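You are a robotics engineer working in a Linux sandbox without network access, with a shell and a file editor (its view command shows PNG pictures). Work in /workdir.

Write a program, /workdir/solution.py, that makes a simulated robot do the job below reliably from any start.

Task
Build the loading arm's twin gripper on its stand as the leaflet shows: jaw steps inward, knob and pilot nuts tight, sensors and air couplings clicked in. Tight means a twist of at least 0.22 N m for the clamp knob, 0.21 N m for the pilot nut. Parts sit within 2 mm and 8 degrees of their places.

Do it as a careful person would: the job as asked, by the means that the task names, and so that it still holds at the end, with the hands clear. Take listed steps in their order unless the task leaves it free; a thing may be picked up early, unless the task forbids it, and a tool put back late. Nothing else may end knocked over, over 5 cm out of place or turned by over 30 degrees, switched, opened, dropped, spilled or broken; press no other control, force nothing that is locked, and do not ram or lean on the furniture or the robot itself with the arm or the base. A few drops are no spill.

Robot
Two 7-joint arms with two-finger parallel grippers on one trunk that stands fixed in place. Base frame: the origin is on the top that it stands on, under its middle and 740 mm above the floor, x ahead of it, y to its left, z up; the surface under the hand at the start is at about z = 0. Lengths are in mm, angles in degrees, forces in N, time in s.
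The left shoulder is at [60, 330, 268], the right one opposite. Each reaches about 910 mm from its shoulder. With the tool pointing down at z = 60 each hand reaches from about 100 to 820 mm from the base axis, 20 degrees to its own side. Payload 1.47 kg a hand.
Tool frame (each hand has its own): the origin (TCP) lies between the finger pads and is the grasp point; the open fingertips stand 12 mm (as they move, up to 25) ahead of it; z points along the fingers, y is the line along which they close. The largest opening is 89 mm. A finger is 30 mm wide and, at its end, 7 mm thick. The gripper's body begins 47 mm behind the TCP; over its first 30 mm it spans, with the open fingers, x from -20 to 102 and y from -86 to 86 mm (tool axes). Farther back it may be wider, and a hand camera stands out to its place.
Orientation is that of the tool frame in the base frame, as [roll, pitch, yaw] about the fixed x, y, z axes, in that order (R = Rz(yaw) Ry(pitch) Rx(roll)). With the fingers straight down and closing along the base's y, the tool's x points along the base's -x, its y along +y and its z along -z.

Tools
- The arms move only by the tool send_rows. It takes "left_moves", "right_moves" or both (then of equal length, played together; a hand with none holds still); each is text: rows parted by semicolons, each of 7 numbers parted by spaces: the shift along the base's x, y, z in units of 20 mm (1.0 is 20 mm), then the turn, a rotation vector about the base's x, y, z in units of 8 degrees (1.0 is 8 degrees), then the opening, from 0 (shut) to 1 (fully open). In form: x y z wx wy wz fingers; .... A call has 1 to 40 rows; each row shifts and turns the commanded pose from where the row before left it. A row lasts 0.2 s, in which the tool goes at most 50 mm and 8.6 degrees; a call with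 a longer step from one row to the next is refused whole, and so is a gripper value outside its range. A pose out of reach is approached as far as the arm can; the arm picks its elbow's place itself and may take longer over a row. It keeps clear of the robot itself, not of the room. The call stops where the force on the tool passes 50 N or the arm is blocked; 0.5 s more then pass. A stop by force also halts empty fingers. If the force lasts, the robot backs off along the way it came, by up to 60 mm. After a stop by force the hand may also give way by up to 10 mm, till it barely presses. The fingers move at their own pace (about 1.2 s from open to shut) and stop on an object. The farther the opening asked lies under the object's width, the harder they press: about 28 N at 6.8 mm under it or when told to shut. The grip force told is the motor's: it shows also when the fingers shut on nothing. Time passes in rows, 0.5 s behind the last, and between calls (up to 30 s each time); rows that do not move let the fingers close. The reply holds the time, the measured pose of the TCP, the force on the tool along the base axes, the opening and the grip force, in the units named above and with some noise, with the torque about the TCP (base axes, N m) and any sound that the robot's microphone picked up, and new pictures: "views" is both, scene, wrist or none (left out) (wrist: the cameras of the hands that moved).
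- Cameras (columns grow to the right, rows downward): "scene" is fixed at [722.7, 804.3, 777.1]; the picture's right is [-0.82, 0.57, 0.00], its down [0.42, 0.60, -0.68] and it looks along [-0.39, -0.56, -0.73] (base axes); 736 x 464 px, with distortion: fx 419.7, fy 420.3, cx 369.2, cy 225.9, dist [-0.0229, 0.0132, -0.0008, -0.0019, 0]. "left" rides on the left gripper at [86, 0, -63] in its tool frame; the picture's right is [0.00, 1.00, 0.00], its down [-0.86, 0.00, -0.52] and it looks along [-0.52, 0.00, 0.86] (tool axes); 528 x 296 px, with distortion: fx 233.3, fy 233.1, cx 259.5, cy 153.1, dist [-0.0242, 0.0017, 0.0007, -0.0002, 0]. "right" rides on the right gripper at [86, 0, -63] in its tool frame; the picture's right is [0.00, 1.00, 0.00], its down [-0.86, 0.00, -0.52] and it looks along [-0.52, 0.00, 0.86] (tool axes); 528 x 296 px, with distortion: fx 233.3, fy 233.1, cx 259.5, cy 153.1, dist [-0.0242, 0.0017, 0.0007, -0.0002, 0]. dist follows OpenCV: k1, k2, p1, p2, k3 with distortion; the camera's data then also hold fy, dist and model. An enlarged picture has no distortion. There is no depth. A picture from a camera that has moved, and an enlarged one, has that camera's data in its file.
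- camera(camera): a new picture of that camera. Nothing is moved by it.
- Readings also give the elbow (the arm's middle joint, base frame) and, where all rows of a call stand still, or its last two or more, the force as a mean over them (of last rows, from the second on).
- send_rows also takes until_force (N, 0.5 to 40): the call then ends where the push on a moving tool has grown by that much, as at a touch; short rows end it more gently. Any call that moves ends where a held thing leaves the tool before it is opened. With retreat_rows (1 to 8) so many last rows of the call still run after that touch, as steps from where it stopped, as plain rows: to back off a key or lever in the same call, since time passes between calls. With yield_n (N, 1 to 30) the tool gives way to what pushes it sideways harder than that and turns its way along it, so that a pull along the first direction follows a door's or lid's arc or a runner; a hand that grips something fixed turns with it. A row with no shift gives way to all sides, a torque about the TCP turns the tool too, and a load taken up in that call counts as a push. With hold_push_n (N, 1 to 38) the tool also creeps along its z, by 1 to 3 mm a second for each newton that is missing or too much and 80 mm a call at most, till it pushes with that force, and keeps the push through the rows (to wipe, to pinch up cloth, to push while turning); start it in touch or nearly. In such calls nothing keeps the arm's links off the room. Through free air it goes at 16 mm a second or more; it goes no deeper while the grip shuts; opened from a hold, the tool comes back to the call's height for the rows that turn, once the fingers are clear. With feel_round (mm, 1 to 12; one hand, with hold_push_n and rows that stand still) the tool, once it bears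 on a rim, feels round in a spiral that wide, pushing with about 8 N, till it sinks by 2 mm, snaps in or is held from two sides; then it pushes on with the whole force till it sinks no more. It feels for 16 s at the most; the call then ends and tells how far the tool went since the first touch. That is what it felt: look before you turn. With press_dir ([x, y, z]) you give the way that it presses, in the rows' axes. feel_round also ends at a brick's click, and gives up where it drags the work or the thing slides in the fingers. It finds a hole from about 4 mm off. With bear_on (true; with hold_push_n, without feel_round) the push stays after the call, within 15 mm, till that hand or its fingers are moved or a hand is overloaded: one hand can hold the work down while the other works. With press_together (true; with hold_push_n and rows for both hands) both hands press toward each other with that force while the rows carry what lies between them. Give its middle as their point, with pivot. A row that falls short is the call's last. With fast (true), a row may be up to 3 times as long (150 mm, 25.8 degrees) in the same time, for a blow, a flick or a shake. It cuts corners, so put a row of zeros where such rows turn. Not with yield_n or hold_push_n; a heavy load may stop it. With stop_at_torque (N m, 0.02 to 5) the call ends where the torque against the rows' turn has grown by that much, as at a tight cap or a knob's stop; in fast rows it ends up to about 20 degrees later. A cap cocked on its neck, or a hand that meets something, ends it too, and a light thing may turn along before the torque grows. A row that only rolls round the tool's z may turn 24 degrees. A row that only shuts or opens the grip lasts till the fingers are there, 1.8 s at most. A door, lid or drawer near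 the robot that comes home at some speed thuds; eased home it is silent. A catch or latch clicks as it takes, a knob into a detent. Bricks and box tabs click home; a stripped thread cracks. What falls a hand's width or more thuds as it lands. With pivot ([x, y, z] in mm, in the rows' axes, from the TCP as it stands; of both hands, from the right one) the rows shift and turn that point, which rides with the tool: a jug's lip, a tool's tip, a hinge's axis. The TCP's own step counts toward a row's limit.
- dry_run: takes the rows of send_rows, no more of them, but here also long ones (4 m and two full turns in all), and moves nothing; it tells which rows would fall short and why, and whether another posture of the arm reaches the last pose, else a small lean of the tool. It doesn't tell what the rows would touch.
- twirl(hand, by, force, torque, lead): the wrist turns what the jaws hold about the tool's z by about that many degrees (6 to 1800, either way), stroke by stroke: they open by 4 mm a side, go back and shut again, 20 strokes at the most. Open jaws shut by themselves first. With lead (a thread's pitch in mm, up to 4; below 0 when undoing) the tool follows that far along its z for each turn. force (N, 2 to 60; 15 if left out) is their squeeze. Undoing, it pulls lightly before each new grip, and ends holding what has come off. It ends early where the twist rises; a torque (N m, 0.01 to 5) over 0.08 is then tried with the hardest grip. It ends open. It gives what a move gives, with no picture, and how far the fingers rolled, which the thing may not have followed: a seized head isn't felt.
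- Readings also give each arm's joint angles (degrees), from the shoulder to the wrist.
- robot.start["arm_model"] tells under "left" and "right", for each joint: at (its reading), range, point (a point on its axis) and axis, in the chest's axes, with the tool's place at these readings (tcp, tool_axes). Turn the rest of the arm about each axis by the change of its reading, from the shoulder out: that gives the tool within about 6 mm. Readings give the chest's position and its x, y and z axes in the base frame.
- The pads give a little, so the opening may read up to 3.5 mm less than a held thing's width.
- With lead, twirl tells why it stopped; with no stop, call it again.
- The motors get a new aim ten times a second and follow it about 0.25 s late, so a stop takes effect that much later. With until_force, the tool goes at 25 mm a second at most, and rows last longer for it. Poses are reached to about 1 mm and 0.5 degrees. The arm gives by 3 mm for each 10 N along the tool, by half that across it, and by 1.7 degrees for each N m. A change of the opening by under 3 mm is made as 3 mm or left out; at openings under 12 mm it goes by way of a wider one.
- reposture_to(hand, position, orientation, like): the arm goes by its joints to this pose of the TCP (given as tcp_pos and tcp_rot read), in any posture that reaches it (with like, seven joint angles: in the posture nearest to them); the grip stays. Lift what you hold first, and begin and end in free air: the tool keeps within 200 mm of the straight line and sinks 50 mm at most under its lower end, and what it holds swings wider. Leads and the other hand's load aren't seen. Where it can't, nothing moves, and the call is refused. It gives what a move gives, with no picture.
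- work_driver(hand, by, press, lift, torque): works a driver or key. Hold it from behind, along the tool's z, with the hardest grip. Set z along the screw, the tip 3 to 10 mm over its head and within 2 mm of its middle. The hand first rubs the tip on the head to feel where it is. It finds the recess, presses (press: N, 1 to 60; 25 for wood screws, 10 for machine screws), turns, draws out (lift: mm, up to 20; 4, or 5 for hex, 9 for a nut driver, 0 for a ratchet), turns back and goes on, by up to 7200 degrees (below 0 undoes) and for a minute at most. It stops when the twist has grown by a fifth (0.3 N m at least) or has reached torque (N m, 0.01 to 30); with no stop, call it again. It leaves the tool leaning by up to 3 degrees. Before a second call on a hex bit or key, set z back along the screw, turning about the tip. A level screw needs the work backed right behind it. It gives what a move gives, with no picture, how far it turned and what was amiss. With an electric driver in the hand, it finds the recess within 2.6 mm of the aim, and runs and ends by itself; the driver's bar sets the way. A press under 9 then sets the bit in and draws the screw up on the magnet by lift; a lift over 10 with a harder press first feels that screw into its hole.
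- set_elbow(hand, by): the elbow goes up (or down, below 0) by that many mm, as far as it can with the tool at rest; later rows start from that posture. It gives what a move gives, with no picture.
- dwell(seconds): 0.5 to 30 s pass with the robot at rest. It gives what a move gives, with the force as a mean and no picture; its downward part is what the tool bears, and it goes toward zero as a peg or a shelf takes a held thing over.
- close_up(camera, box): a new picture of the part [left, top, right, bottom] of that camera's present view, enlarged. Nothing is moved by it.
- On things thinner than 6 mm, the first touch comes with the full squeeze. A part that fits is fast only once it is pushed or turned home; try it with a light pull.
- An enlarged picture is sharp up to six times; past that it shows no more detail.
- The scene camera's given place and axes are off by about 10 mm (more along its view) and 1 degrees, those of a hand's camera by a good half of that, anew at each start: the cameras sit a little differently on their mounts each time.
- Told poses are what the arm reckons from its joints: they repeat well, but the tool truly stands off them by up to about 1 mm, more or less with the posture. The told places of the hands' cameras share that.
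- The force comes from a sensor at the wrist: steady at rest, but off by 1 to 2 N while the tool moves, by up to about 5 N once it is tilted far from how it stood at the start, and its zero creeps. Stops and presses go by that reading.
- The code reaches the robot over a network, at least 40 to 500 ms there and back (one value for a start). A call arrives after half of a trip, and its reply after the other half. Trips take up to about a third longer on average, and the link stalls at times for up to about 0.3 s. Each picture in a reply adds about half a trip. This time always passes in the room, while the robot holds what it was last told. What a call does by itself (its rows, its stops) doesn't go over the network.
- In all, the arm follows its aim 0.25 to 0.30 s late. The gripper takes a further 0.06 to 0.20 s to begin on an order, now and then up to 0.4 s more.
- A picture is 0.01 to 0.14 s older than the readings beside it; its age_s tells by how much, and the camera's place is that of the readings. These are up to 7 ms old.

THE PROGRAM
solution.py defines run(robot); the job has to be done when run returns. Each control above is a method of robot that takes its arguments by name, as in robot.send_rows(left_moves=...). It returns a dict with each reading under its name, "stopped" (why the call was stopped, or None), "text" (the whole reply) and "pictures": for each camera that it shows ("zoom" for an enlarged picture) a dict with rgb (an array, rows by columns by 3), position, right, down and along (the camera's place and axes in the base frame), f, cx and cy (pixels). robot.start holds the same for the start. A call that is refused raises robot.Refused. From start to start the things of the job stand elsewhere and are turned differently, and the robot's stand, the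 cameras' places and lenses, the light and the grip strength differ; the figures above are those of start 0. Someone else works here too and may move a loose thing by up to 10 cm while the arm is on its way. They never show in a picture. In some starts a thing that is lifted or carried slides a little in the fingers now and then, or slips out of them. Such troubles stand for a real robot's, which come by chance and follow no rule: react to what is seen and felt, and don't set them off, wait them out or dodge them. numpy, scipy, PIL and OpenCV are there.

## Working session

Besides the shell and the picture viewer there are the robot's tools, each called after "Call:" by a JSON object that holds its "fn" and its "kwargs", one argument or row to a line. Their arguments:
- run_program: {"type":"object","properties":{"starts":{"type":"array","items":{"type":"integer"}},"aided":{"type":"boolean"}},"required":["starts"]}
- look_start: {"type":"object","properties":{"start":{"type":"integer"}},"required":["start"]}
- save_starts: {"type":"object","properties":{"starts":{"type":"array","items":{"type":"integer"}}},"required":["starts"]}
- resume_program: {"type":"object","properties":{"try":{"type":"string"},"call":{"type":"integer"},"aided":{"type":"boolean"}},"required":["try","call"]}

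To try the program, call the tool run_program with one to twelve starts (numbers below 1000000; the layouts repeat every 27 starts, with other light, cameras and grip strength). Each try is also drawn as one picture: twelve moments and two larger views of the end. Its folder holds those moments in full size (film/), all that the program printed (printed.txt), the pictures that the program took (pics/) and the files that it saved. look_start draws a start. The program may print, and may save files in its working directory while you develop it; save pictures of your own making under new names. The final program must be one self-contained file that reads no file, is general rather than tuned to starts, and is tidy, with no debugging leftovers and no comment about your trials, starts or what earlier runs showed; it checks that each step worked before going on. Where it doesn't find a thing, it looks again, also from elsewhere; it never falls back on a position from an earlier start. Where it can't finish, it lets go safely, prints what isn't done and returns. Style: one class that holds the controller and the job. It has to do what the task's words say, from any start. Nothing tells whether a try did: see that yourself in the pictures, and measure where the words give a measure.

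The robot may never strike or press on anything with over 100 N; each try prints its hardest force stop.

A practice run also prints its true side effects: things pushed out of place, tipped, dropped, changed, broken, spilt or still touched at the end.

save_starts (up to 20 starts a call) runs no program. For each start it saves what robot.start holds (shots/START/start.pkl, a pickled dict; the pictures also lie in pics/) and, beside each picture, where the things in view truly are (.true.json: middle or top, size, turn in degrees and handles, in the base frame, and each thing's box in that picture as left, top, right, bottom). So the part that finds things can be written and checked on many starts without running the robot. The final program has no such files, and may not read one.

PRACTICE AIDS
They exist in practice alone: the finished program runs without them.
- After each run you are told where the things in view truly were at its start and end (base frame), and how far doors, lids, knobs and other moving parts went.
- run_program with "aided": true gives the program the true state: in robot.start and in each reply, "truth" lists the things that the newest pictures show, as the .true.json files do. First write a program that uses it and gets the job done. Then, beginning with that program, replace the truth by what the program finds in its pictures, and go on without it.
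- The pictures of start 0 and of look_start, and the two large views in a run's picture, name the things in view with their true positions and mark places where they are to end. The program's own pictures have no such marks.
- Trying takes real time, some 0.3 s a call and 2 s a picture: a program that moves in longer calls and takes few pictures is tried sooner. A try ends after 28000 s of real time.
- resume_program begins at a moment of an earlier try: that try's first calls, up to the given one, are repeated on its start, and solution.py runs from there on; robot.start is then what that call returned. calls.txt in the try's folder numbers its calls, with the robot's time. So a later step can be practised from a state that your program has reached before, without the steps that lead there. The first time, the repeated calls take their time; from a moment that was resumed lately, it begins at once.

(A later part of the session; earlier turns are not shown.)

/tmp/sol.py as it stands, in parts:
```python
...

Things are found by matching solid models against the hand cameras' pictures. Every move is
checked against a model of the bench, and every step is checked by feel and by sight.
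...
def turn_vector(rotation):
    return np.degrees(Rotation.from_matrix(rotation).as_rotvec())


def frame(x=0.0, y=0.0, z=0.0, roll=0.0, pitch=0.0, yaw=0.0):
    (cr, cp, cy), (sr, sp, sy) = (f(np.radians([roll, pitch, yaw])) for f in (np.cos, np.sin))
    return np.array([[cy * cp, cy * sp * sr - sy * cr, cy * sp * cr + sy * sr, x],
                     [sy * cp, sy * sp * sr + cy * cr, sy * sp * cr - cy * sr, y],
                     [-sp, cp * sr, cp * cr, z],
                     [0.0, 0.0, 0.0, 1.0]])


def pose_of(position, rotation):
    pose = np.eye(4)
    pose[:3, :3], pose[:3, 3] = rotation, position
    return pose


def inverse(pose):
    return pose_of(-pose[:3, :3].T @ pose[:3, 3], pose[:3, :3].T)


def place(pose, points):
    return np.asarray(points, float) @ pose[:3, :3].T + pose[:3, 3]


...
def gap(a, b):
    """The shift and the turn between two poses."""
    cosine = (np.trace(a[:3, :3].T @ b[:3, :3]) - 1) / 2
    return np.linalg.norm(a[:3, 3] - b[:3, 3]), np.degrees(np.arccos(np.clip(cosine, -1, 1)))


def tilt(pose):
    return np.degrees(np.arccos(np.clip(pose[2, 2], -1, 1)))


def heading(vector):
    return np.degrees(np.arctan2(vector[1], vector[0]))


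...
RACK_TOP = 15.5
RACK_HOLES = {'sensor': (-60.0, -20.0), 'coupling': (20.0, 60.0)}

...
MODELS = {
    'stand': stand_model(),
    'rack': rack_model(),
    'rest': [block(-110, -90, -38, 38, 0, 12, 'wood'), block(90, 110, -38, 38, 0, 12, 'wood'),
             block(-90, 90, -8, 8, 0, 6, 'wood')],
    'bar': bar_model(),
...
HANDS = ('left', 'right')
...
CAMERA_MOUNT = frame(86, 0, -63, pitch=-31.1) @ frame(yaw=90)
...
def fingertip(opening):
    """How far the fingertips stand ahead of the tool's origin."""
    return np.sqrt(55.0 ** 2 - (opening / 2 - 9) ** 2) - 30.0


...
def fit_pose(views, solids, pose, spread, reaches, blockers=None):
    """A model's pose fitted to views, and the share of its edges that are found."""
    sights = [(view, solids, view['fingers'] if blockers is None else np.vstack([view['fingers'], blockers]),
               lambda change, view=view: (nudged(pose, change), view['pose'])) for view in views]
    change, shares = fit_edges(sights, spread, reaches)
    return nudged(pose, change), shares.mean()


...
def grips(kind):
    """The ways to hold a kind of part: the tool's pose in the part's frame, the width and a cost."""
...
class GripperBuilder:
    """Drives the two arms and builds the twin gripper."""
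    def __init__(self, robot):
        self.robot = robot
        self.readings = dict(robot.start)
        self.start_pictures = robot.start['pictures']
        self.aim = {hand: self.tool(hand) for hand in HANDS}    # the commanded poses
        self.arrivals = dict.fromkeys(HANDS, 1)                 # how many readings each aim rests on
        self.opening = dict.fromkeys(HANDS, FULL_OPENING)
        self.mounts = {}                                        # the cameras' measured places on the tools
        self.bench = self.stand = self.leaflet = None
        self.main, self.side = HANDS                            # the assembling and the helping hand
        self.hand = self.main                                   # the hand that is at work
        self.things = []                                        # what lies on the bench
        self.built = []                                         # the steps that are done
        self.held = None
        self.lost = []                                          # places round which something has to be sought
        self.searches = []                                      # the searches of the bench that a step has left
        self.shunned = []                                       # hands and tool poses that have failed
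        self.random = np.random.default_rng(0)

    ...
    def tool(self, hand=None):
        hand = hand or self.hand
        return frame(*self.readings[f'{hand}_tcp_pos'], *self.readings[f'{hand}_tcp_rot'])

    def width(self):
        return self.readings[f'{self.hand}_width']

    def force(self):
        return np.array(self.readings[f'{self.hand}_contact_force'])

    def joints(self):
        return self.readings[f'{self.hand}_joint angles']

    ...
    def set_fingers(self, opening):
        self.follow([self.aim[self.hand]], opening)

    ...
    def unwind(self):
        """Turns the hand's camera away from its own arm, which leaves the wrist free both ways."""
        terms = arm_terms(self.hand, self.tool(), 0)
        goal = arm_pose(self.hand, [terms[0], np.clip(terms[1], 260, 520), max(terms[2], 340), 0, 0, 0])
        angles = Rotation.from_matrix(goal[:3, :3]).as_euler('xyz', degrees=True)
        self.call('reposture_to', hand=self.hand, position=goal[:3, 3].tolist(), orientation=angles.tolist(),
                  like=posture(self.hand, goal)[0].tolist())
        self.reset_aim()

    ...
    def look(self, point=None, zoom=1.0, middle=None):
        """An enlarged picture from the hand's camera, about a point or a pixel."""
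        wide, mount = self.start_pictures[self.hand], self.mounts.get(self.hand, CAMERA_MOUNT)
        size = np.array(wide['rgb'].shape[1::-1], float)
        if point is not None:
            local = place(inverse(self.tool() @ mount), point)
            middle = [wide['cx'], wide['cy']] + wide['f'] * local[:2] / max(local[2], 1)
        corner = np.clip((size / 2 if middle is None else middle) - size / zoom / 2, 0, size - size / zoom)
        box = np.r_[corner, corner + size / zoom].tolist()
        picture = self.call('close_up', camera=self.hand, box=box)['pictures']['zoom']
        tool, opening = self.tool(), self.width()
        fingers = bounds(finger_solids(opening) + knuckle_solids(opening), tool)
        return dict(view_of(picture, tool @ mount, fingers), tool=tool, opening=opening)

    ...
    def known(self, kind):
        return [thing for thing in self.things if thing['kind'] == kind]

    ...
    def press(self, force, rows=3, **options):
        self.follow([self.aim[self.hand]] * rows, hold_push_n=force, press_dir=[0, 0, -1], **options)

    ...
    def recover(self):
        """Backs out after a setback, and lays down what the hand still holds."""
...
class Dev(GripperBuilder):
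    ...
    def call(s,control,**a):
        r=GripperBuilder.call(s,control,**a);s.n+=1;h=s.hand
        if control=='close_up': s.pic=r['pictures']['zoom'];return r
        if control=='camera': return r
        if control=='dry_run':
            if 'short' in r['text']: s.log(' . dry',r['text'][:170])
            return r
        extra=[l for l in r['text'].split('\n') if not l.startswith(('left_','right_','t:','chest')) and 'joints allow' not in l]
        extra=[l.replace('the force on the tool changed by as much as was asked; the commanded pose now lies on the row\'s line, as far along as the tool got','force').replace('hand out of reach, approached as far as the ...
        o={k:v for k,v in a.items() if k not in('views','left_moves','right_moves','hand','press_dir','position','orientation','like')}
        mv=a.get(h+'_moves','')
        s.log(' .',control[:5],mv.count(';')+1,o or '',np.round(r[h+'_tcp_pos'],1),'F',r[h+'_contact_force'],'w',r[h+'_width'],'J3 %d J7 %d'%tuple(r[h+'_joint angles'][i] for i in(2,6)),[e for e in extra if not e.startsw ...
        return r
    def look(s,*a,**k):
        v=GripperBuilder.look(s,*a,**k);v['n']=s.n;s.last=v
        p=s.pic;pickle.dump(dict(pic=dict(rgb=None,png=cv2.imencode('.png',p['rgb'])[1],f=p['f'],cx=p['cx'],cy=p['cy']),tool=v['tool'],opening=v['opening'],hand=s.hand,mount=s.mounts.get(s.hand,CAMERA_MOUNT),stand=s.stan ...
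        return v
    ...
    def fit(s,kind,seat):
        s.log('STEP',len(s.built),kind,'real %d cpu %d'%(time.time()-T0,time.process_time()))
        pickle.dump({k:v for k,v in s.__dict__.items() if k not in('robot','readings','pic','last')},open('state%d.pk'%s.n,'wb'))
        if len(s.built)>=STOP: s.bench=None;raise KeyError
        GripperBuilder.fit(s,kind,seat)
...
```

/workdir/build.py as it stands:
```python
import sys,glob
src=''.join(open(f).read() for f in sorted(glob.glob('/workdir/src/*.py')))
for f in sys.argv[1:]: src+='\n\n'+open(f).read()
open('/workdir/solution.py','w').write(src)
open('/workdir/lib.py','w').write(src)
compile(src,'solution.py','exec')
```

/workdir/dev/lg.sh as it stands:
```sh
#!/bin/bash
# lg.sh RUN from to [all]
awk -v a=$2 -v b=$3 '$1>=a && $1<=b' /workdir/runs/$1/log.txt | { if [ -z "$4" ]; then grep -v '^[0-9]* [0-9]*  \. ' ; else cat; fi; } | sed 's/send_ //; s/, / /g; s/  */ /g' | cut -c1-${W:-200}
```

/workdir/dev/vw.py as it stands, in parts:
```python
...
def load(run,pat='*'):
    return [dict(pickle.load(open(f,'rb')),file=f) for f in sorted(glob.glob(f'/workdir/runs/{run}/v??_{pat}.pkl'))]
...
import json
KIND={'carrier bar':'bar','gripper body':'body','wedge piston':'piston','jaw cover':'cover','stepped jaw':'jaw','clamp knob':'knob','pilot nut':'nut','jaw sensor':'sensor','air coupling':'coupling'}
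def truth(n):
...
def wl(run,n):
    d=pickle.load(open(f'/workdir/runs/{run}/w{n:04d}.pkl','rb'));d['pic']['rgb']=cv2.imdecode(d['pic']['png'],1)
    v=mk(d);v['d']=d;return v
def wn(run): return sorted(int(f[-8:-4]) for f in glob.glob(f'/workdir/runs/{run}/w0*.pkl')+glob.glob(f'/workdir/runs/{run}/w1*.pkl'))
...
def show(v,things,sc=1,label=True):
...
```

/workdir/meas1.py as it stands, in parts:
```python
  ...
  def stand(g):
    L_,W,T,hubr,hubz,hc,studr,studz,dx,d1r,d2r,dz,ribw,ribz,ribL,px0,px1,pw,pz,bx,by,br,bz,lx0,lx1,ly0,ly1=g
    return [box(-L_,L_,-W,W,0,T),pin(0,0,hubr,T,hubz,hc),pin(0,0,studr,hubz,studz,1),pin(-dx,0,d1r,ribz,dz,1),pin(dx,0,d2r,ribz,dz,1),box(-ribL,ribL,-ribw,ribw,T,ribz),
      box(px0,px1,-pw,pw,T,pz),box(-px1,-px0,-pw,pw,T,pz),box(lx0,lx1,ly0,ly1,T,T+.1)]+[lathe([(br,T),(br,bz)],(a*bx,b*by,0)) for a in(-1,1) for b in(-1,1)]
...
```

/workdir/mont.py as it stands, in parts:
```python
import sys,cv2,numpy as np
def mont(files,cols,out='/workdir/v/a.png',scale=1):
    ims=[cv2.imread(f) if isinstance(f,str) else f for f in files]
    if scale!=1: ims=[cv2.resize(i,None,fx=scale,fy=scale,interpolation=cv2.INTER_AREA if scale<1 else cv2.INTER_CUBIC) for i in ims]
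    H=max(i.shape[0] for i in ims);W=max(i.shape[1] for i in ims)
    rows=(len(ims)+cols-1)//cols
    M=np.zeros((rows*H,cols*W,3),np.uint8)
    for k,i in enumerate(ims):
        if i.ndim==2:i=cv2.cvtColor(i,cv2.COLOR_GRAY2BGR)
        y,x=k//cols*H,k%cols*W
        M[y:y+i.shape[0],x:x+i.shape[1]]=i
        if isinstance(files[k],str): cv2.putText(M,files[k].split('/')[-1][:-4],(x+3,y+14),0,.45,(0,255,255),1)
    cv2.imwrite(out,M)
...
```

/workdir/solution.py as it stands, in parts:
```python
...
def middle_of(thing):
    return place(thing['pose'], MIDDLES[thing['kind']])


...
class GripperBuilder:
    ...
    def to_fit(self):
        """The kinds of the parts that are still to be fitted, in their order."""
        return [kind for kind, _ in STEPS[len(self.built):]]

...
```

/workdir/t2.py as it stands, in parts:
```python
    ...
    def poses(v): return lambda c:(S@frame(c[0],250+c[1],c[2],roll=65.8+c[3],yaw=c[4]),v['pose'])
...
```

```bash
cd /workdir && cat > dev/hook.py <<'EOF'
import pickle, time, os, traceback
RESUME=None
STOP=99
DROP=0
LIMIT=9000
TRUE_PRINT=print
KINDN={'carrier bar':'bar','gripper body':'body','wedge piston':'piston','jaw cover':'cover','stepped jaw':'jaw','clamp knob':'knob','pilot nut':'nut','jaw sensor':'sensor','air coupling':'coupling'}
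class Enough(Exception): pass
class Dev(GripperBuilder):
    n=0;k=0;drop_in=None;drops=0;truth=();t_step=None;dice=None;fails=()
    def log(s,*a):
        with open('log.txt','a') as f: TRUE_PRINT('%d %.0f'%(s.n,s.readings['t']),*a,file=f)
    def call(s,control,**a):
        if time.time()-T0>LIMIT: raise Enough
        try: r=GripperBuilder.call(s,control,**a)
        except Setback: s.n+=1;raise
        s.n+=1;h=s.hand
        if r.get('truth'): s.truth=r['truth']
        if control=='close_up': s.pic=r['pictures']['zoom'];return r
        if control=='camera': return r
        if control=='dry_run':
            if 'short' in r['text']: s.log(' . dry',r['text'][:170])
            return r
        extra=[l for l in r['text'].split('\n') if not l.startswith(('left_','right_','t:','chest','truth')) and 'joints allow' not in l]
        extra=[l.replace('the force on the tool changed by as much as was asked; the commanded pose now lies on the row\'s line, as far along as the tool got','force').replace('hand out of reach, approached as far as the arm can','OOR') for l in extra]
        o={k:v for k,v in a.items() if k not in('views','left_moves','right_moves','hand','press_dir','position','orientation','like')}
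        mv=a.get(h+'_moves','')
        s.log(' .',control[:5],mv.count(';')+1,o or '',np.round(r[h+'_tcp_pos'],1),'F',r[h+'_contact_force'],'w',r[h+'_width'],'J3 %d J7 %d'%tuple(r[h+'_joint angles'][i] for i in(2,6)),[e for e in extra if not e.startswith('stops so far')] or '')
        return r
    def look(s,*a,**k):
        v=GripperBuilder.look(s,*a,**k);v['n']=s.n
        p=s.pic;pickle.dump(dict(pic=dict(rgb=None,png=cv2.imencode('.png',p['rgb'])[1],f=p['f'],cx=p['cx'],cy=p['cy']),tool=v['tool'],opening=v['opening'],hand=s.hand,mount=s.mounts.get(s.hand,CAMERA_MOUNT),stand=s.stand,bench=s.bench,leaflet=s.leaflet,built=len(s.built),held=s.held,things=[dict(t) for t in s.things],truth=s.truth),open('w%04d.pkl'%s.n,'wb'))
        return v
    def rel(s,t):
        m=middle_of(t);tr=[(np.linalg.norm(np.array(x['centre'])-m),x) for x in s.truth if KINDN.get(x['name'])==t['kind']]
        tr=min(tr,key=lambda e:e[0]) if tr else None
        return '%s%s y%d t%d e%.2f c%.2f%s%s'%(t['kind'],place(inverse(s.stand),m).round().astype(int),heading((inverse(s.stand)@t['pose'])[:,0]),tilt(t['pose']),t.get('edges',0),t.get('colour',0),'' if t['sure'] else '?',' <T %.0f t%.0f>'%(tr[0],tr[1].get('tilt',-1)) if tr else '')
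    def now(s):
        k=s.to_fit()[0];return '; '.join(s.rel(t) for t in s.things if t['kind']==k or not t['sure'])
    def calibrate(s):
        GripperBuilder.calibrate(s);s.log('CAL',s.hand,(inverse(CAMERA_MOUNT)@s.mounts[s.hand])[:3,3].round(1),s.stand[:3,3].round(1),heading(s.stand[:,0]).round(2))
    def search(s,p,*a):
        c=time.process_time();n=s.n
        GripperBuilder.search(s,p,*a);s.log('SEARCH',s.hand,len(p),'from',n,'cpu %d'%(time.process_time()-c),{k:len(s.known(k)) for k in MODELS if s.known(k)})
        s.log('   ','; '.join(s.rel(t) for t in s.things) if len(p)>300 else s.now())
    def study(s,t):
        c=time.process_time();n=s.n;b=s.rel(t);GripperBuilder.study(s,t);s.log('STUDY from',n,'cpu %d'%(time.process_time()-c),b,'=>',s.now())
    def choose(s,*a):
        c=time.process_time();r=GripperBuilder.choose(s,*a)
        if time.process_time()-c>10: s.log('CHOOSE cpu %d'%(time.process_time()-c))
        return r
    def drag(s,p):
        s.log('DRAG',p['hand'],s.rel(p['thing']),p['shift'].round(),'lean %d'%(180-tilt(p['take']['tool'])),p['take']['tool'][:3,3].round(1));return GripperBuilder.drag(s,p)
    def regain(s,*a):
        n=s.n;r=GripperBuilder.regain(s,*a)
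        if s.n>n: s.log('REGAIN',bool(r))
        return r
    def lose(s,*a):
        s.drop_in=None;s.log('LOSE',a,place(inverse(s.stand),s.tool()[:3,3]).round());GripperBuilder.lose(s,*a)
    def inspect(s,t):
        b=s.rel(t);r=GripperBuilder.inspect(s,t);s.log('INSPECT',b,'->',s.rel(r) if r else 'None '+s.now());return r
    def grasp(s,p):
        s.log('GRASP',p['hand'],p['thing']['kind'],'move' if p['goal'] is not None else 'direct','cost %d lean %d open %d w%d'%(p['cost'],180-tilt(p['take']['tool']),p['take']['opening'],grips(p['thing']['kind'])[p['grip']]['width']),p['take']['tool'][:3,3].round(1))
        GripperBuilder.grasp(s,p);s.drop_in=None
        k=p['thing']['kind']
        if s.dice is None: s.dice=np.random.default_rng(int(abs(s.stand[0,3])*1000))
        if s.dice.random()<(DROP.get(k,DROP.get('*',0)) if isinstance(DROP,dict) else DROP)*(1,.25,0)[min(s.drops,2)]:
            s.drop_in=int(s.dice.choice([s.dice.integers(4,12),s.dice.integers(10,45),s.dice.integers(10,45),s.dice.integers(30,70)]))
    def follow(s,poses,opening=None,**o):
        if s.held and s.drop_in is not None:
            if o: s.drop_in=None if s.tool()[2,3]<50 else 0
            if s.drop_in is not None and s.drop_in<len(poses):
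                k,s.drop_in=s.drop_in,None;s.drops+=1;held,s.held=s.held,None;poses=list(poses)
                if k: GripperBuilder.follow(s,poses[:k])
                s.log('DROP',held['kind'],place(inverse(s.stand),s.tool()[:3,3]).round())
                GripperBuilder.follow(s,[s.aim[s.hand]]*2 if o else (poses[k:]+[poses[-1]]*2)[:2],min(89,held['width']+14));s.set_fingers(min(89,held['width']+14))
                s.lose(held['kind'],'was dropped for practice')
            if s.drop_in is not None: s.drop_in-=len(poses)
        return GripperBuilder.follow(s,poses,opening,**o)
    def travel(s,g,*a,**k):
        r=GripperBuilder.travel(s,g,*a,**k)
        if not r: s.log('NOWAY',g[0][:3,3].round())
        return r
    def see_held(s,v):
        p=s.held['pose'];r=GripperBuilder.see_held(s,v);q=s.held['pose'];pv=frame(z=fingertip(s.width())-6);d=inverse(pv)@q@inverse(p)@pv
        sh=fit_pose([v],MODELS[s.held['kind']],v['tool']@q,[0]*6,[.7])[1]
        s.log('HELD','SLID %s'%r if r.any() else '',d[:3,3].round(1),turn_vector(d[:3,:3]).round(1),'%.2f'%sh);return r
    def find_leaflet(s):
        GripperBuilder.find_leaflet(s);r=inverse(s.bench)@s.leaflet;s.log('LEAFLET',r[:2,3].round(),round(heading(r[:,0]),1))
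    def see_stand(s,*a):
        r=GripperBuilder.see_stand(s,*a);s.log('STAND',(r[:3,3]-s.stand[:3,3]).round(2),round(gap(r,s.stand)[1],2));return r
    def line_up(s,*a):
        r=GripperBuilder.line_up(s,*a);s.log('SEAT',r['tool'][:3,3].round(1),'lean %d'%(180-tilt(r['tool'])));return r
    def seen_height(s,*a):
        r=GripperBuilder.seen_height(s,*a);s.log('CHECK',a[0],r);return r
    def save(s):
        pickle.dump({k:v for k,v in s.__dict__.items() if k not in('robot','readings','pic','last','start_pictures')}|dict(start_pictures={k:dict(p,rgb=np.zeros(p['rgb'].shape[:2]+(0,))) for k,p in s.start_pictures.items()}),open('state%d.pk'%s.n,'wb'))
    def fit(s,kind,seat):
        s.log('STEP',len(s.built),kind,'real %d cpu %d'%(time.time()-T0,time.process_time()));s.save()
        if len(s.built)>=STOP: raise Enough
        GripperBuilder.fit(s,kind,seat);s.drops=0
    def insist(s,step,*a):
        r=GripperBuilder.insist(s,step,*a)
        if not r and a:
            s.log('FAIL',len(s.built),a[0]);s.fails+=((len(s.built),a[0]),)
            if DROP and a[0] in('jaw','coupling','sensor','nut','knob'):
                s.built.append(a);s.drops=0;s.lost.clear();s.recover();return True
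        return r
    def leave(s):
        if sys.exc_info()[0] is None: GripperBuilder.leave(s)
    def find_stand(s):
        if RESUME:
            s.__dict__.update(pickle.load(open(RESUME,'rb')));s.aim={h:s.aim[h] if gap(s.aim[h],s.tool(h))[0]<3 else s.tool(h) for h in HANDS};s.kept=s.searches
        else: GripperBuilder.find_stand(s)
    def survey(s):
        if not RESUME: GripperBuilder.survey(s)
import sys
def print(*a):
    B.log('PRINT',*a)
    if 'practice' not in a[0]: TRUE_PRINT(B.n,*[x[:70] for x in a])
def run(robot):
    global B,T0
    T0=time.time();np.set_printoptions(precision=2,suppress=True,linewidth=250,legacy='1.25')
    if 'pictures' not in robot.start: robot.start['pictures']={}
    B=Dev(robot)
    try: B.run()
    except Enough: pass
    except Exception: TRUE_PRINT(traceback.format_exc()[-900:]);B.log('CRASH',traceback.format_exc())
    import resource;TRUE_PRINT('built',len(B.built),B.fails,'t',B.readings['t'],'real',round(time.time()-T0),'cpu',round(time.process_time()),'MB',resource.getrusage(resource.RUSAGE_SELF).ru_maxrss//1024)
EOF
cat > mk.sh <<'EOF'
#!/bin/bash
# [DROP=p] [LIMIT=s] mk.sh [STOP] [RESUME]
cd /workdir; sed -e "s#^STOP=99#STOP=${1:-99}#" -e "s#^RESUME=None#RESUME=${2:+'$2' or }None#" -e "s#^DROP=0#DROP=${DROP:-0}#" -e "s#^LIMIT=9000#LIMIT=${LIMIT:-9000}#" dev/hook.py > /tmp/hook.py; ./py build.py /tmp/hook.py; cp solution.py /tmp/sol.py; ./py build.py; cp /tmp/sol.py solution.py
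EOF
DROP=1 LIMIT=1300 ./mk.sh 4 && grep -n "^DROP\|^STOP\|^LIMIT" solution.py
```

```text
2274:STOP=4
2275:DROP=1
2276:LIMIT=1300
```

Call:
{"fn": "run_program", "kwargs": {
  "starts": [1,5,9],
  "aided": true
}}

```text
start 1: the program ran to its end; ended at 794 s after 367 calls; force stops 0; side effects: none; picture: runs/018_start1/film.png
truly, at the start (base frame, mm): carrier bar middle [467.0, -99.0, 55.0], turned -45.0 degrees; gripper body middle [191.0, -232.0, 18.0], turned 136.0 degrees; wedge piston middle [133.0, 101.0, 23.0], turned 138.0 degrees; jaw cover middle [166.0, 228.0, 12.0], turned -146.0 degrees; stepped jaw middle [887.0, -317.0, 15.0], turned 146.0 degrees; stepped jaw middle [563.0, -448.0, 15.0], turned -135.0 degrees; stepped jaw middle [831.0, -354.0, 15.0], turned 3.0 degrees; gripper body middle [271.0, 46.0, 18.0], turned -6.0 degrees; wedge piston middle [160.0, -23.0, 23.0], turned 81.0 degrees; jaw cover middle [128.0, -130.0, 12.0], turned 28.0 degrees; stepped jaw middle [770.0, -156.0, 15.0], turned -95.0 degrees; stepped jaw middle [357.0, -337.0, 15.0], turned 48.0 degrees; stepped jaw middle [675.0, -186.0, 15.0], turned -51.0 degrees; clamp knob middle [697.0, -326.0, 16.0], turned 45.0 degrees; pilot nut middle [295.0, -313.0, 11.0], turned 33.0 degrees; jaw sensor middle [670.0, -249.0, 7.0], turned -9.0 degrees
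truly, at the end (base frame, mm): carrier bar middle [457.0, -116.0, 20.0], turned -37.0 degrees; gripper body middle [191.0, -232.0, 18.0], turned 136.0 degrees; wedge piston middle [133.0, 101.0, 23.0], turned 138.0 degrees; jaw cover middle [166.0, 228.0, 12.0], turned -146.0 degrees; stepped jaw middle [887.0, -317.0, 15.0], turned 146.0 degrees; stepped jaw middle [563.0, -448.0, 15.0], turned -135.0 degrees; stepped jaw middle [831.0, -354.0, 15.0], turned 3.0 degrees; gripper body middle [271.0, 46.0, 18.0], turned -6.0 degrees; wedge piston middle [160.0, -23.0, 23.0], turned 81.0 degrees; jaw cover middle [128.0, -130.0, 12.0], turned 28.0 degrees; stepped jaw middle [357.0, -337.0, 15.0], turned 48.0 degrees; stepped jaw middle [675.0, -186.0, 15.0], turned -51.0 degrees; clamp knob middle [697.0, -326.0, 16.0], turned 45.0 degrees; pilot nut middle [295.0, -313.0, 11.0], turned 33.0 degrees; jaw sensor middle [670.0, -249.0, 7.0], turned -9.0 degrees; air coupling middle [781.0, -364.0, 8.0], turned 86.0 degrees
367 Not fitted: bar, knob, body, body, piston, piston, jaw, jaw, jaw, jaw,
built 0 () t 792.8 real 1347 cpu 486 MB 322

start 5: the program ran to its end; ended at 776 s after 383 calls; force stops 4, the hardest at 56 N; side effects: none; picture: runs/018_start5/film.png
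truly, at the start (base frame, mm): carrier bar middle [467.0, 170.0, 55.0], turned -135.0 degrees; gripper body middle [521.0, 390.0, 18.0], turned 144.0 degrees; wedge piston middle [683.0, 445.0, 23.0], turned 175.0 degrees; jaw cover middle [682.0, 323.0, 12.0], turned -109.0 degrees; stepped jaw middle [171.0, -1.0, 15.0], turned -49.0 degrees; stepped jaw middle [218.0, 301.0, 15.0], turned 153.0 degrees; stepped jaw middle [289.0, 53.0, 15.0], turned -48.0 degrees; gripper body middle [324.0, 425.0, 18.0], turned 87.0 degrees; wedge piston middle [591.0, 519.0, 23.0], turned -5.0 degrees; jaw cover middle [781.0, 265.0, 12.0], turned -29.0 degrees; stepped jaw middle [455.0, 233.0, 15.0], turned -140.0 degrees; stepped jaw middle [196.0, 345.0, 15.0], turned -18.0 degrees; stepped jaw middle [37.0, -73.0, 15.0], turned 165.0 degrees; clamp knob middle [325.0, 127.0, 16.0], turned 105.0 degrees; pilot nut middle [142.0, 279.0, 11.0], turned -20.0 degrees; jaw sensor middle [268.0, 367.0, 7.0], turned -129.0 degrees
truly, at the end (base frame, mm): carrier bar middle [368.0, 269.0, 71.0], turned -135.0 degrees; gripper body middle [521.0, 390.0, 18.0], turned 144.0 degrees; wedge piston middle [683.0, 445.0, 23.0], turned 175.0 degrees; jaw cover middle [682.0, 323.0, 12.0], turned -109.0 degrees; stepped jaw middle [171.0, -1.0, 15.0], turned -49.0 degrees; stepped jaw middle [218.0, 301.0, 15.0], turned 153.0 degrees; stepped jaw middle [289.0, 53.0, 15.0], turned -48.0 degrees; gripper body middle [324.0, 425.0, 18.0], turned 87.0 degrees; wedge piston middle [591.0, 519.0, 23.0], turned -5.0 degrees; jaw cover middle [781.0, 265.0, 12.0], turned -29.0 degrees; stepped jaw middle [455.0, 233.0, 15.0], turned -140.0 degrees; stepped jaw middle [196.0, 345.0,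 15.0], turned -18.0 degrees; stepped jaw middle [37.0, -73.0, 15.0], turned 165.0 degrees; clamp knob middle [322.0, 119.0, 16.0], turned 104.0 degrees; pilot nut middle [142.0, 279.0, 11.0], turned -20.0 degrees; jaw sensor middle [268.0, 367.0, 7.0], turned -129.0 degrees
253 Setback: the bar has slid in the fingers.
272 Setback: the bar has slid in the fingers.
306 Setback: the bar does not go home.
383 Not fitted: knob, body, body, piston, piston, jaw, jaw, jaw, jaw, jaw,
built 1 () t 775.7 real 1301 cpu 313 MB 302

start 9: the program ran to its end; ended at 354 s after 173 calls; force stops 0; side effects: none; picture: runs/018_start9/film.png
truly, at the start (base frame, mm): carrier bar middle [471.0, 74.0, 55.0], turned 42.0 degrees; gripper body middle [547.0, 353.0, 18.0], turned -9.0 degrees; wedge piston middle [478.0, 532.0, 23.0], turned 130.0 degrees; jaw cover middle [852.0, 211.0, 12.0], turned -156.0 degrees; stepped jaw middle [435.0, -237.0, 15.0], turned -25.0 degrees; stepped jaw middle [318.0, -43.0, 15.0], turned -53.0 degrees; stepped jaw middle [279.0, -5.0, 15.0], turned 124.0 degrees; gripper body middle [220.0, 225.0, 18.0], turned -85.0 degrees; wedge piston middle [627.0, 246.0, 23.0], turned 178.0 degrees; jaw cover middle [666.0, 327.0, 12.0], turned -96.0 degrees; stepped jaw middle [135.0, 180.0, 15.0], turned -90.0 degrees; stepped jaw middle [331.0, 45.0, 15.0], turned 95.0 degrees; stepped jaw middle [203.0, 104.0, 15.0], turned 161.0 degrees; clamp knob middle [197.0, -32.0, 16.0], turned 141.0 degrees; pilot nut middle [157.0, 10.0, 11.0], turned 33.0 degrees; jaw sensor middle [180.0, 144.0, 7.0], turned -74.0 degrees
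truly, at the end (base frame, mm): carrier bar middle [368.0, 198.0, 71.0], turned -135.0 degrees; gripper body middle [547.0, 353.0, 18.0], turned -9.0 degrees; wedge piston middle [478.0, 532.0, 23.0], turned 130.0 degrees; jaw cover middle [852.0, 211.0, 12.0], turned -156.0 degrees; stepped jaw middle [435.0, -237.0, 15.0], turned -25.0 degrees; stepped jaw middle [318.0, -43.0, 15.0], turned -53.0 degrees; stepped jaw middle [279.0, -5.0, 15.0], turned 124.0 degrees; gripper body middle [220.0, 225.0, 18.0], turned -85.0 degrees; wedge piston middle [627.0, 246.0, 23.0], turned 178.0 degrees; jaw cover middle [666.0, 327.0, 12.0], turned -96.0 degrees; stepped jaw middle [135.0, 180.0, 15.0], turned -90.0 degrees; stepped jaw middle [331.0, 45.0, 15.0], turned 95.0 degrees; stepped jaw middle [203.0, 104.0, 15.0], turned 161.0 degrees; clamp knob middle [368.0, 198.0, 64.0], turned 135.0 degrees; pilot nut middle [157.0, 10.0, 11.0], turned 33.0 degrees; jaw sensor middle [180.0, 144.0, 7.0], turned -74.0 degrees
173 Not fitted: knob, body, body, piston, piston, jaw, jaw, jaw, jaw, jaw,
fetch(kind, seat))
          ~~~~~~~~~~~^^^^^^^^^^^^
  File "solution.py", line 2326, in regain
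    n=s.n;r=GripperBuilder.regain(s,*a)
            ~~~~~~~~~~~~~~~~~~~~~^^^^^^
  File "solution.py", line 1952, in regain
    self.grasp(dict(plan, thing=thing_at(kind, self.stand @ raised(seat, height)), goal=None,
    ~~~~~~~~~~^^^^^^^^^^^^^^^^^^^^^^^^^^^^^^^^^^^^^^^^^^^^^^^^^^^^^^^^^^^^^^^^^^^^^^^^^^^^^^^
                    take=dict(put, tool=raised(put['tool'], height))))
                    ^^^^^^^^^^^^^^^^^^^^^^^^^^^^^^^^^^^^^^^^^^^^^^^^^^
  File "solution.py", line 2334, in grasp
    s.log('GRASP',p['hand'],p['thing']['kind'],'move' if p['goal'] is not None else 'direct','cost %d lean %d open %d w%d'%(p['cost'],180-tilt(p['take']['tool']),p['take']['opening'],grips(p['thing']['kind'])[p['grip']]['width']),p['take']['tool'][:3,3].round(1))
                  ~^^^^^^^^
KeyError: 'hand'

built 1 () t 353.6 real 587 cpu 112 MB 224
```

```bash
cd /workdir; W=230 dev/lg.sh 018_start1 0 400 | head -120
```

```text
26 41 CAL right [-1.4 1.9 13.7] [ 368.1 -197.9 0.3] -44.87
29 49 LEAFLET [ 4. 252.] -0.5
72 113 SEARCH right 451 from 29 cpu 32 {'rack': 1 'bar': 1 'knob': 1 'body': 2 'piston': 2 'jaw': 6 'cover': 2 'nut': 2 'coupling': 2 'sensor': 2}
72 113 bar[ 1 140 56] y0 t0 e0.82 c0.00 <T 1 t0>; rack[301 94 7] y0 t0 e0.78 c0.00; sensor[-25 80 7] y-73 t93 e0.64 c0.68 <T 291 t93>; jaw[315 -39 14] y-90 t0 e0.64 c0.86 <T 1 t0>; nut[196 -19 11] y44 t0 e0.55 c0.44 <T 202 t0>; bo
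72 113 STEP 0 bar real 213 cpu 42
76 151 INSPECT bar[ 1 140 56] y0 t0 e0.82 c0.00 <T 1 t0> -> bar[ -1 140 55] y0 t0 e0.81 c0.00 <T 1 t0>
76 151 GRASP right bar direct cost 26 lean 0 open 68 w58 [ 472.6 -104.8 39.9]
82 165 DROP bar [ 11. 35. 106.]
84 168 LOSE ('bar' 'was dropped for practice') [ 10. 0. 106.]
84 168 PRINT Setback: the bar was dropped for practice.
86 171 STEP 0 bar real 279 cpu 46
86 171 NOWAY [ 374. -204. 116.]
99 187 SEARCH right 113 from 86 cpu 52 {'rack': 1 'rest': 1 'bar': 1 'knob': 1 'body': 2 'piston': 2 'jaw': 6 'cover': 2 'nut': 2 'coupling': 2 'sensor': 3}
99 187 bar[111 80 46] y9 t33 e0.34 c0.00 <T 118 t105>
99 187 CHOOSE cpu 52
102 221 INSPECT bar[111 80 46] y9 t33 e0.34 c0.00 <T 118 t105> -> None bar[101 72 46] y8 t33 e0.35 c0.00 <T 111 t105>
114 234 SEARCH right 113 from 102 cpu 15 {'rack': 1 'rest': 1 'bar': 1 'knob': 1 'body': 2 'piston': 2 'jaw': 6 'cover': 2 'nut': 2 'coupling': 2 'sensor': 3}
114 234 bar[101 72 46] y8 t33 e0.35 c0.00 <T 111 t105>
114 234 CHOOSE cpu 28
114 234 DRAG right bar[101 72 46] y8 t33 e0.35 c0.00 <T 111 t105> [60. 0. 0.] lean 0 [ 493.5 -218.4 32.8]
132 290 SEARCH right 113 from 120 cpu 44 {'rack': 1 'rest': 1 'knob': 1 'body': 2 'piston': 2 'jaw': 7 'cover': 2 'nut': 2 'coupling': 2 'sensor': 2}
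132 290 
176 387 SEARCH right 451 from 132 cpu 94 {'rack': 1 'rest': 1 'knob': 1 'body': 2 'piston': 2 'jaw': 10 'cover': 2 'nut': 2 'coupling': 2 'sensor': 2}
176 387 rack[301 94 7] y0 t0 e0.78 c0.00; cover[-218 -122 12] y44 t0 e0.71 c0.88 <T 1 t0>; piston[-377 48 22] y44 t0 e0.67 c0.74 <T 2 t0>; piston[-270 -22 22] y44 t0 e0.75 c0.87 <T 1 t0>; jaw[255 314 14] y-47 t0 e0.67 c0.86 <T 1 t
203 459 CAL left [5.3 5.7 3.5] [ 368.1 -197.9 0.3] -44.87
232 504 SEARCH left 451 from 203 cpu 38 {'rack': 1 'rest': 1 'knob': 1 'body': 2 'piston': 2 'jaw': 7 'cover': 2 'nut': 2 'coupling': 2 'sensor': 2}
232 504 rack[301 94 7] y0 t0 e0.78 c0.00; cover[-218 -122 12] y44 t0 e0.71 c0.88 <T 1 t0>; piston[-377 48 22] y44 t0 e0.67 c0.74 <T 2 t0>; piston[-270 -22 22] y44 t0 e0.75 c0.87 <T 1 t0>; jaw[255 314 14] y-47 t0 e0.67 c0.86 <T 1 t
280 606 SEARCH right 451 from 234 cpu 63 {'rack': 1 'rest': 1 'knob': 1 'body': 2 'piston': 2 'jaw': 7 'cover': 2 'nut': 2 'coupling': 2 'sensor': 2}
280 606 rack[301 94 7] y0 t0 e0.78 c0.00; cover[-218 -122 12] y44 t0 e0.71 c0.88 <T 1 t0>; piston[-270 -22 22] y44 t0 e0.75 c0.87 <T 1 t0>; jaw[255 314 14] y-47 t0 e0.67 c0.86 <T 1 t0>; rest[ 1 139 6] y0 t0 e0.59 c0.00; jaw[ 91 -1
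322 692 SEARCH left 451 from 283 cpu 51 {'rack': 1 'rest': 1 'knob': 1 'body': 2 'piston': 1 'jaw': 6 'cover': 2 'nut': 2 'coupling': 2 'sensor': 2}
322 692 rack[301 94 7] y0 t0 e0.78 c0.00; cover[-218 -122 12] y44 t0 e0.71 c0.88 <T 1 t0>; jaw[255 314 14] y-47 t0 e0.67 c0.86 <T 1 t0>; rest[ 1 139 6] y0 t0 e0.59 c0.00; sensor[-72 172 7] y-44 t93 e0.75 c0.85 <T 322 t93>; couplin
367 793 SEARCH right 451 from 324 cpu 64 {'rack': 1 'rest': 1 'knob': 1 'body': 2 'piston': 2 'jaw': 6 'cover': 2 'nut': 2 'coupling': 2 'sensor': 2}
367 793 rack[301 94 7] y0 t0 e0.78 c0.00; jaw[255 314 14] y-47 t0 e0.67 c0.86 <T 1 t0>; rest[ 1 139 6] y0 t0 e0.59 c0.00; coupling[206 25 8] y115 t93 e0.78 c0.66; knob[325 142 16] y44 t0 e0.50 c0.98 <T 1 t0>; jaw[451 283 14] y-167
367 793 PRINT Not fitted: bar knob body body piston piston jaw jaw jaw jaw jaw jaw cover cover nut nut coupling coupling sensor sensor.
```

```bash
cd /workdir && cat > dev/sheet.py <<'EOF'
# sheet.py RUN cols scale n...   (n negative: without overlays)
import sys
from vw import *
run,cols,sc=sys.argv[1],int(sys.argv[2]),float(sys.argv[3])
ns=[]
for a in sys.argv[4:]:
    if '..' in a:
        lo,hi=map(int,a.split('..'));ns+=[n for n in wn(run) if lo<=n<=hi]
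    else: ns.append(int(a))
ims=[]
for n in ns:
    v=wl(run,abs(n));im=show(v,v['d']['things'] if n>0 else [],1,False);im=cv2.resize(im,(int(736*sc),int(413*sc)),interpolation=cv2.INTER_AREA)
    cv2.putText(im,str(abs(n)),(4,16),0,.55,(0,0,255),2);ims.append(im)
while len(ims)%cols: ims.append(0*ims[0])
cv2.imwrite('/workdir/v/a.png',np.vstack([np.hstack(ims[i:i+cols]) for i in range(0,len(ims),cols)]))
print(ns,v['image'].shape)
EOF
./py dev/sheet.py 018_start1 3 0.7 86..102
```

```text
[90, 91, 94, 95, 98, 99, 102] (296, 528, 3)
```

View /workdir/v/a.png

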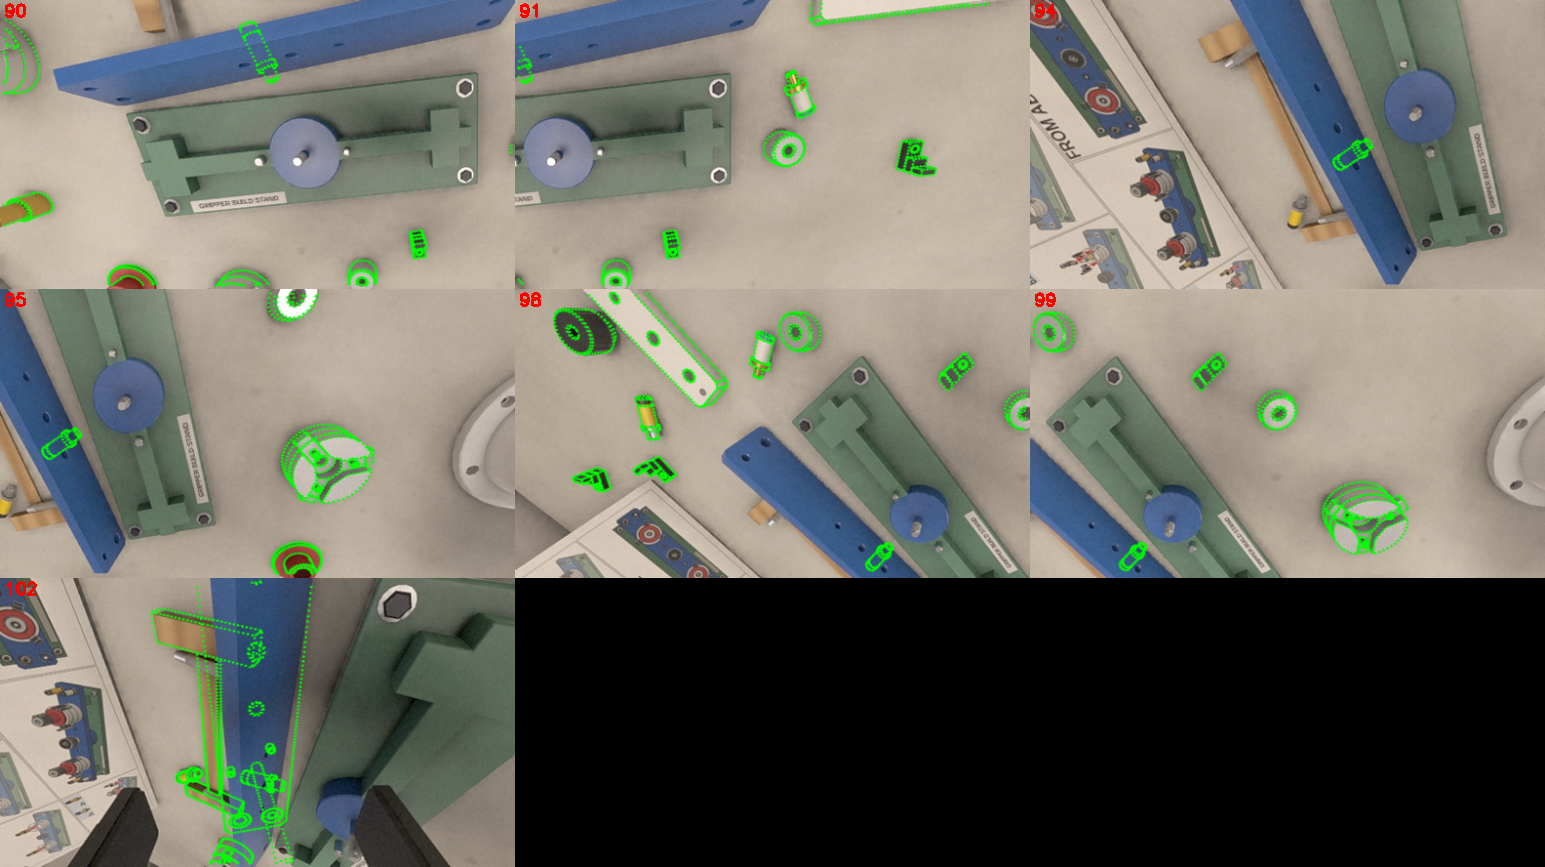

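```bash
cd /workdir && cat dev/t18.py | head -30; grep -h -o "Setback: the [a-z]* \(slipped\|has slid\)" runs/01[0-7]*/log.txt | sort | uniq -c; grep -h "GRASP" runs/01[0-7]*/log.txt | awk '{print $5}' | sort | uniq -c
```

```text
from vw import *
import re,sys
for run in sys.argv[1:]:
    L=open(f'runs/{run}/log.txt').read().split('\n')
    fs=sorted(glob.glob(f'runs/{run}/state*.pk'),key=lambda f:int(f.split('state')[-1][:-3]))
    if not fs: continue
    S=pickle.load(open(fs[0],'rb'))['bench']
    for i,l in enumerate(L):
        if 'slipped' in l or 'has slid' in l:
            j=i
            while ' . send' not in L[j]: j-=1
            p=np.array(re.search(r'\[([-\d. ]+)\] F',L[j]).group(1).split(),float);n=int(l.split()[0])
            kind=l.split('the ')[1].split()[0]
            ws=[w for w in wn(run) if w>n][:14];found=''
            pre=[w for w in wn(run) if w<=n][-1]
            old=[t for t in pickle.load(open(f'runs/{run}/w{pre:04d}.pkl','rb'))['things'] if t['kind']==kind]
            for w in ws:
                th=[t for t in pickle.load(open(f'runs/{run}/w{w:04d}.pkl','rb'))['things'] if t['kind']==kind and all(gap(t['pose'],o['pose'])[0]>6 for o in old)]
                if th:
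                    t=th[0];found='%s up%s e%.2f after %d'%(place(inverse(S),t['pose'][:3,3]).round(),t['pose'][2,:3].round(1),t.get('edges',0),w-n);break
            print(run[4:],n,kind,'slid' if 'slid' in l else '',place(inverse(S),p).round(),'->',found)
      1 Setback: the bar has slid
      3 Setback: the coupling slipped
      1 Setback: the cover has slid
      2 Setback: the cover slipped
      5 Setback: the jaw has slid
     14 Setback: the jaw slipped
      1 Setback: the knob has slid
      1 Setback: the nut slipped
      2 Setback: the piston slipped
      2 Setback: the sensor slipped
     15 bar
     39 body
     32 coupling
     30 cover
    192 jaw
     20 knob
     34 nut
     32 piston
     26 sensor
```

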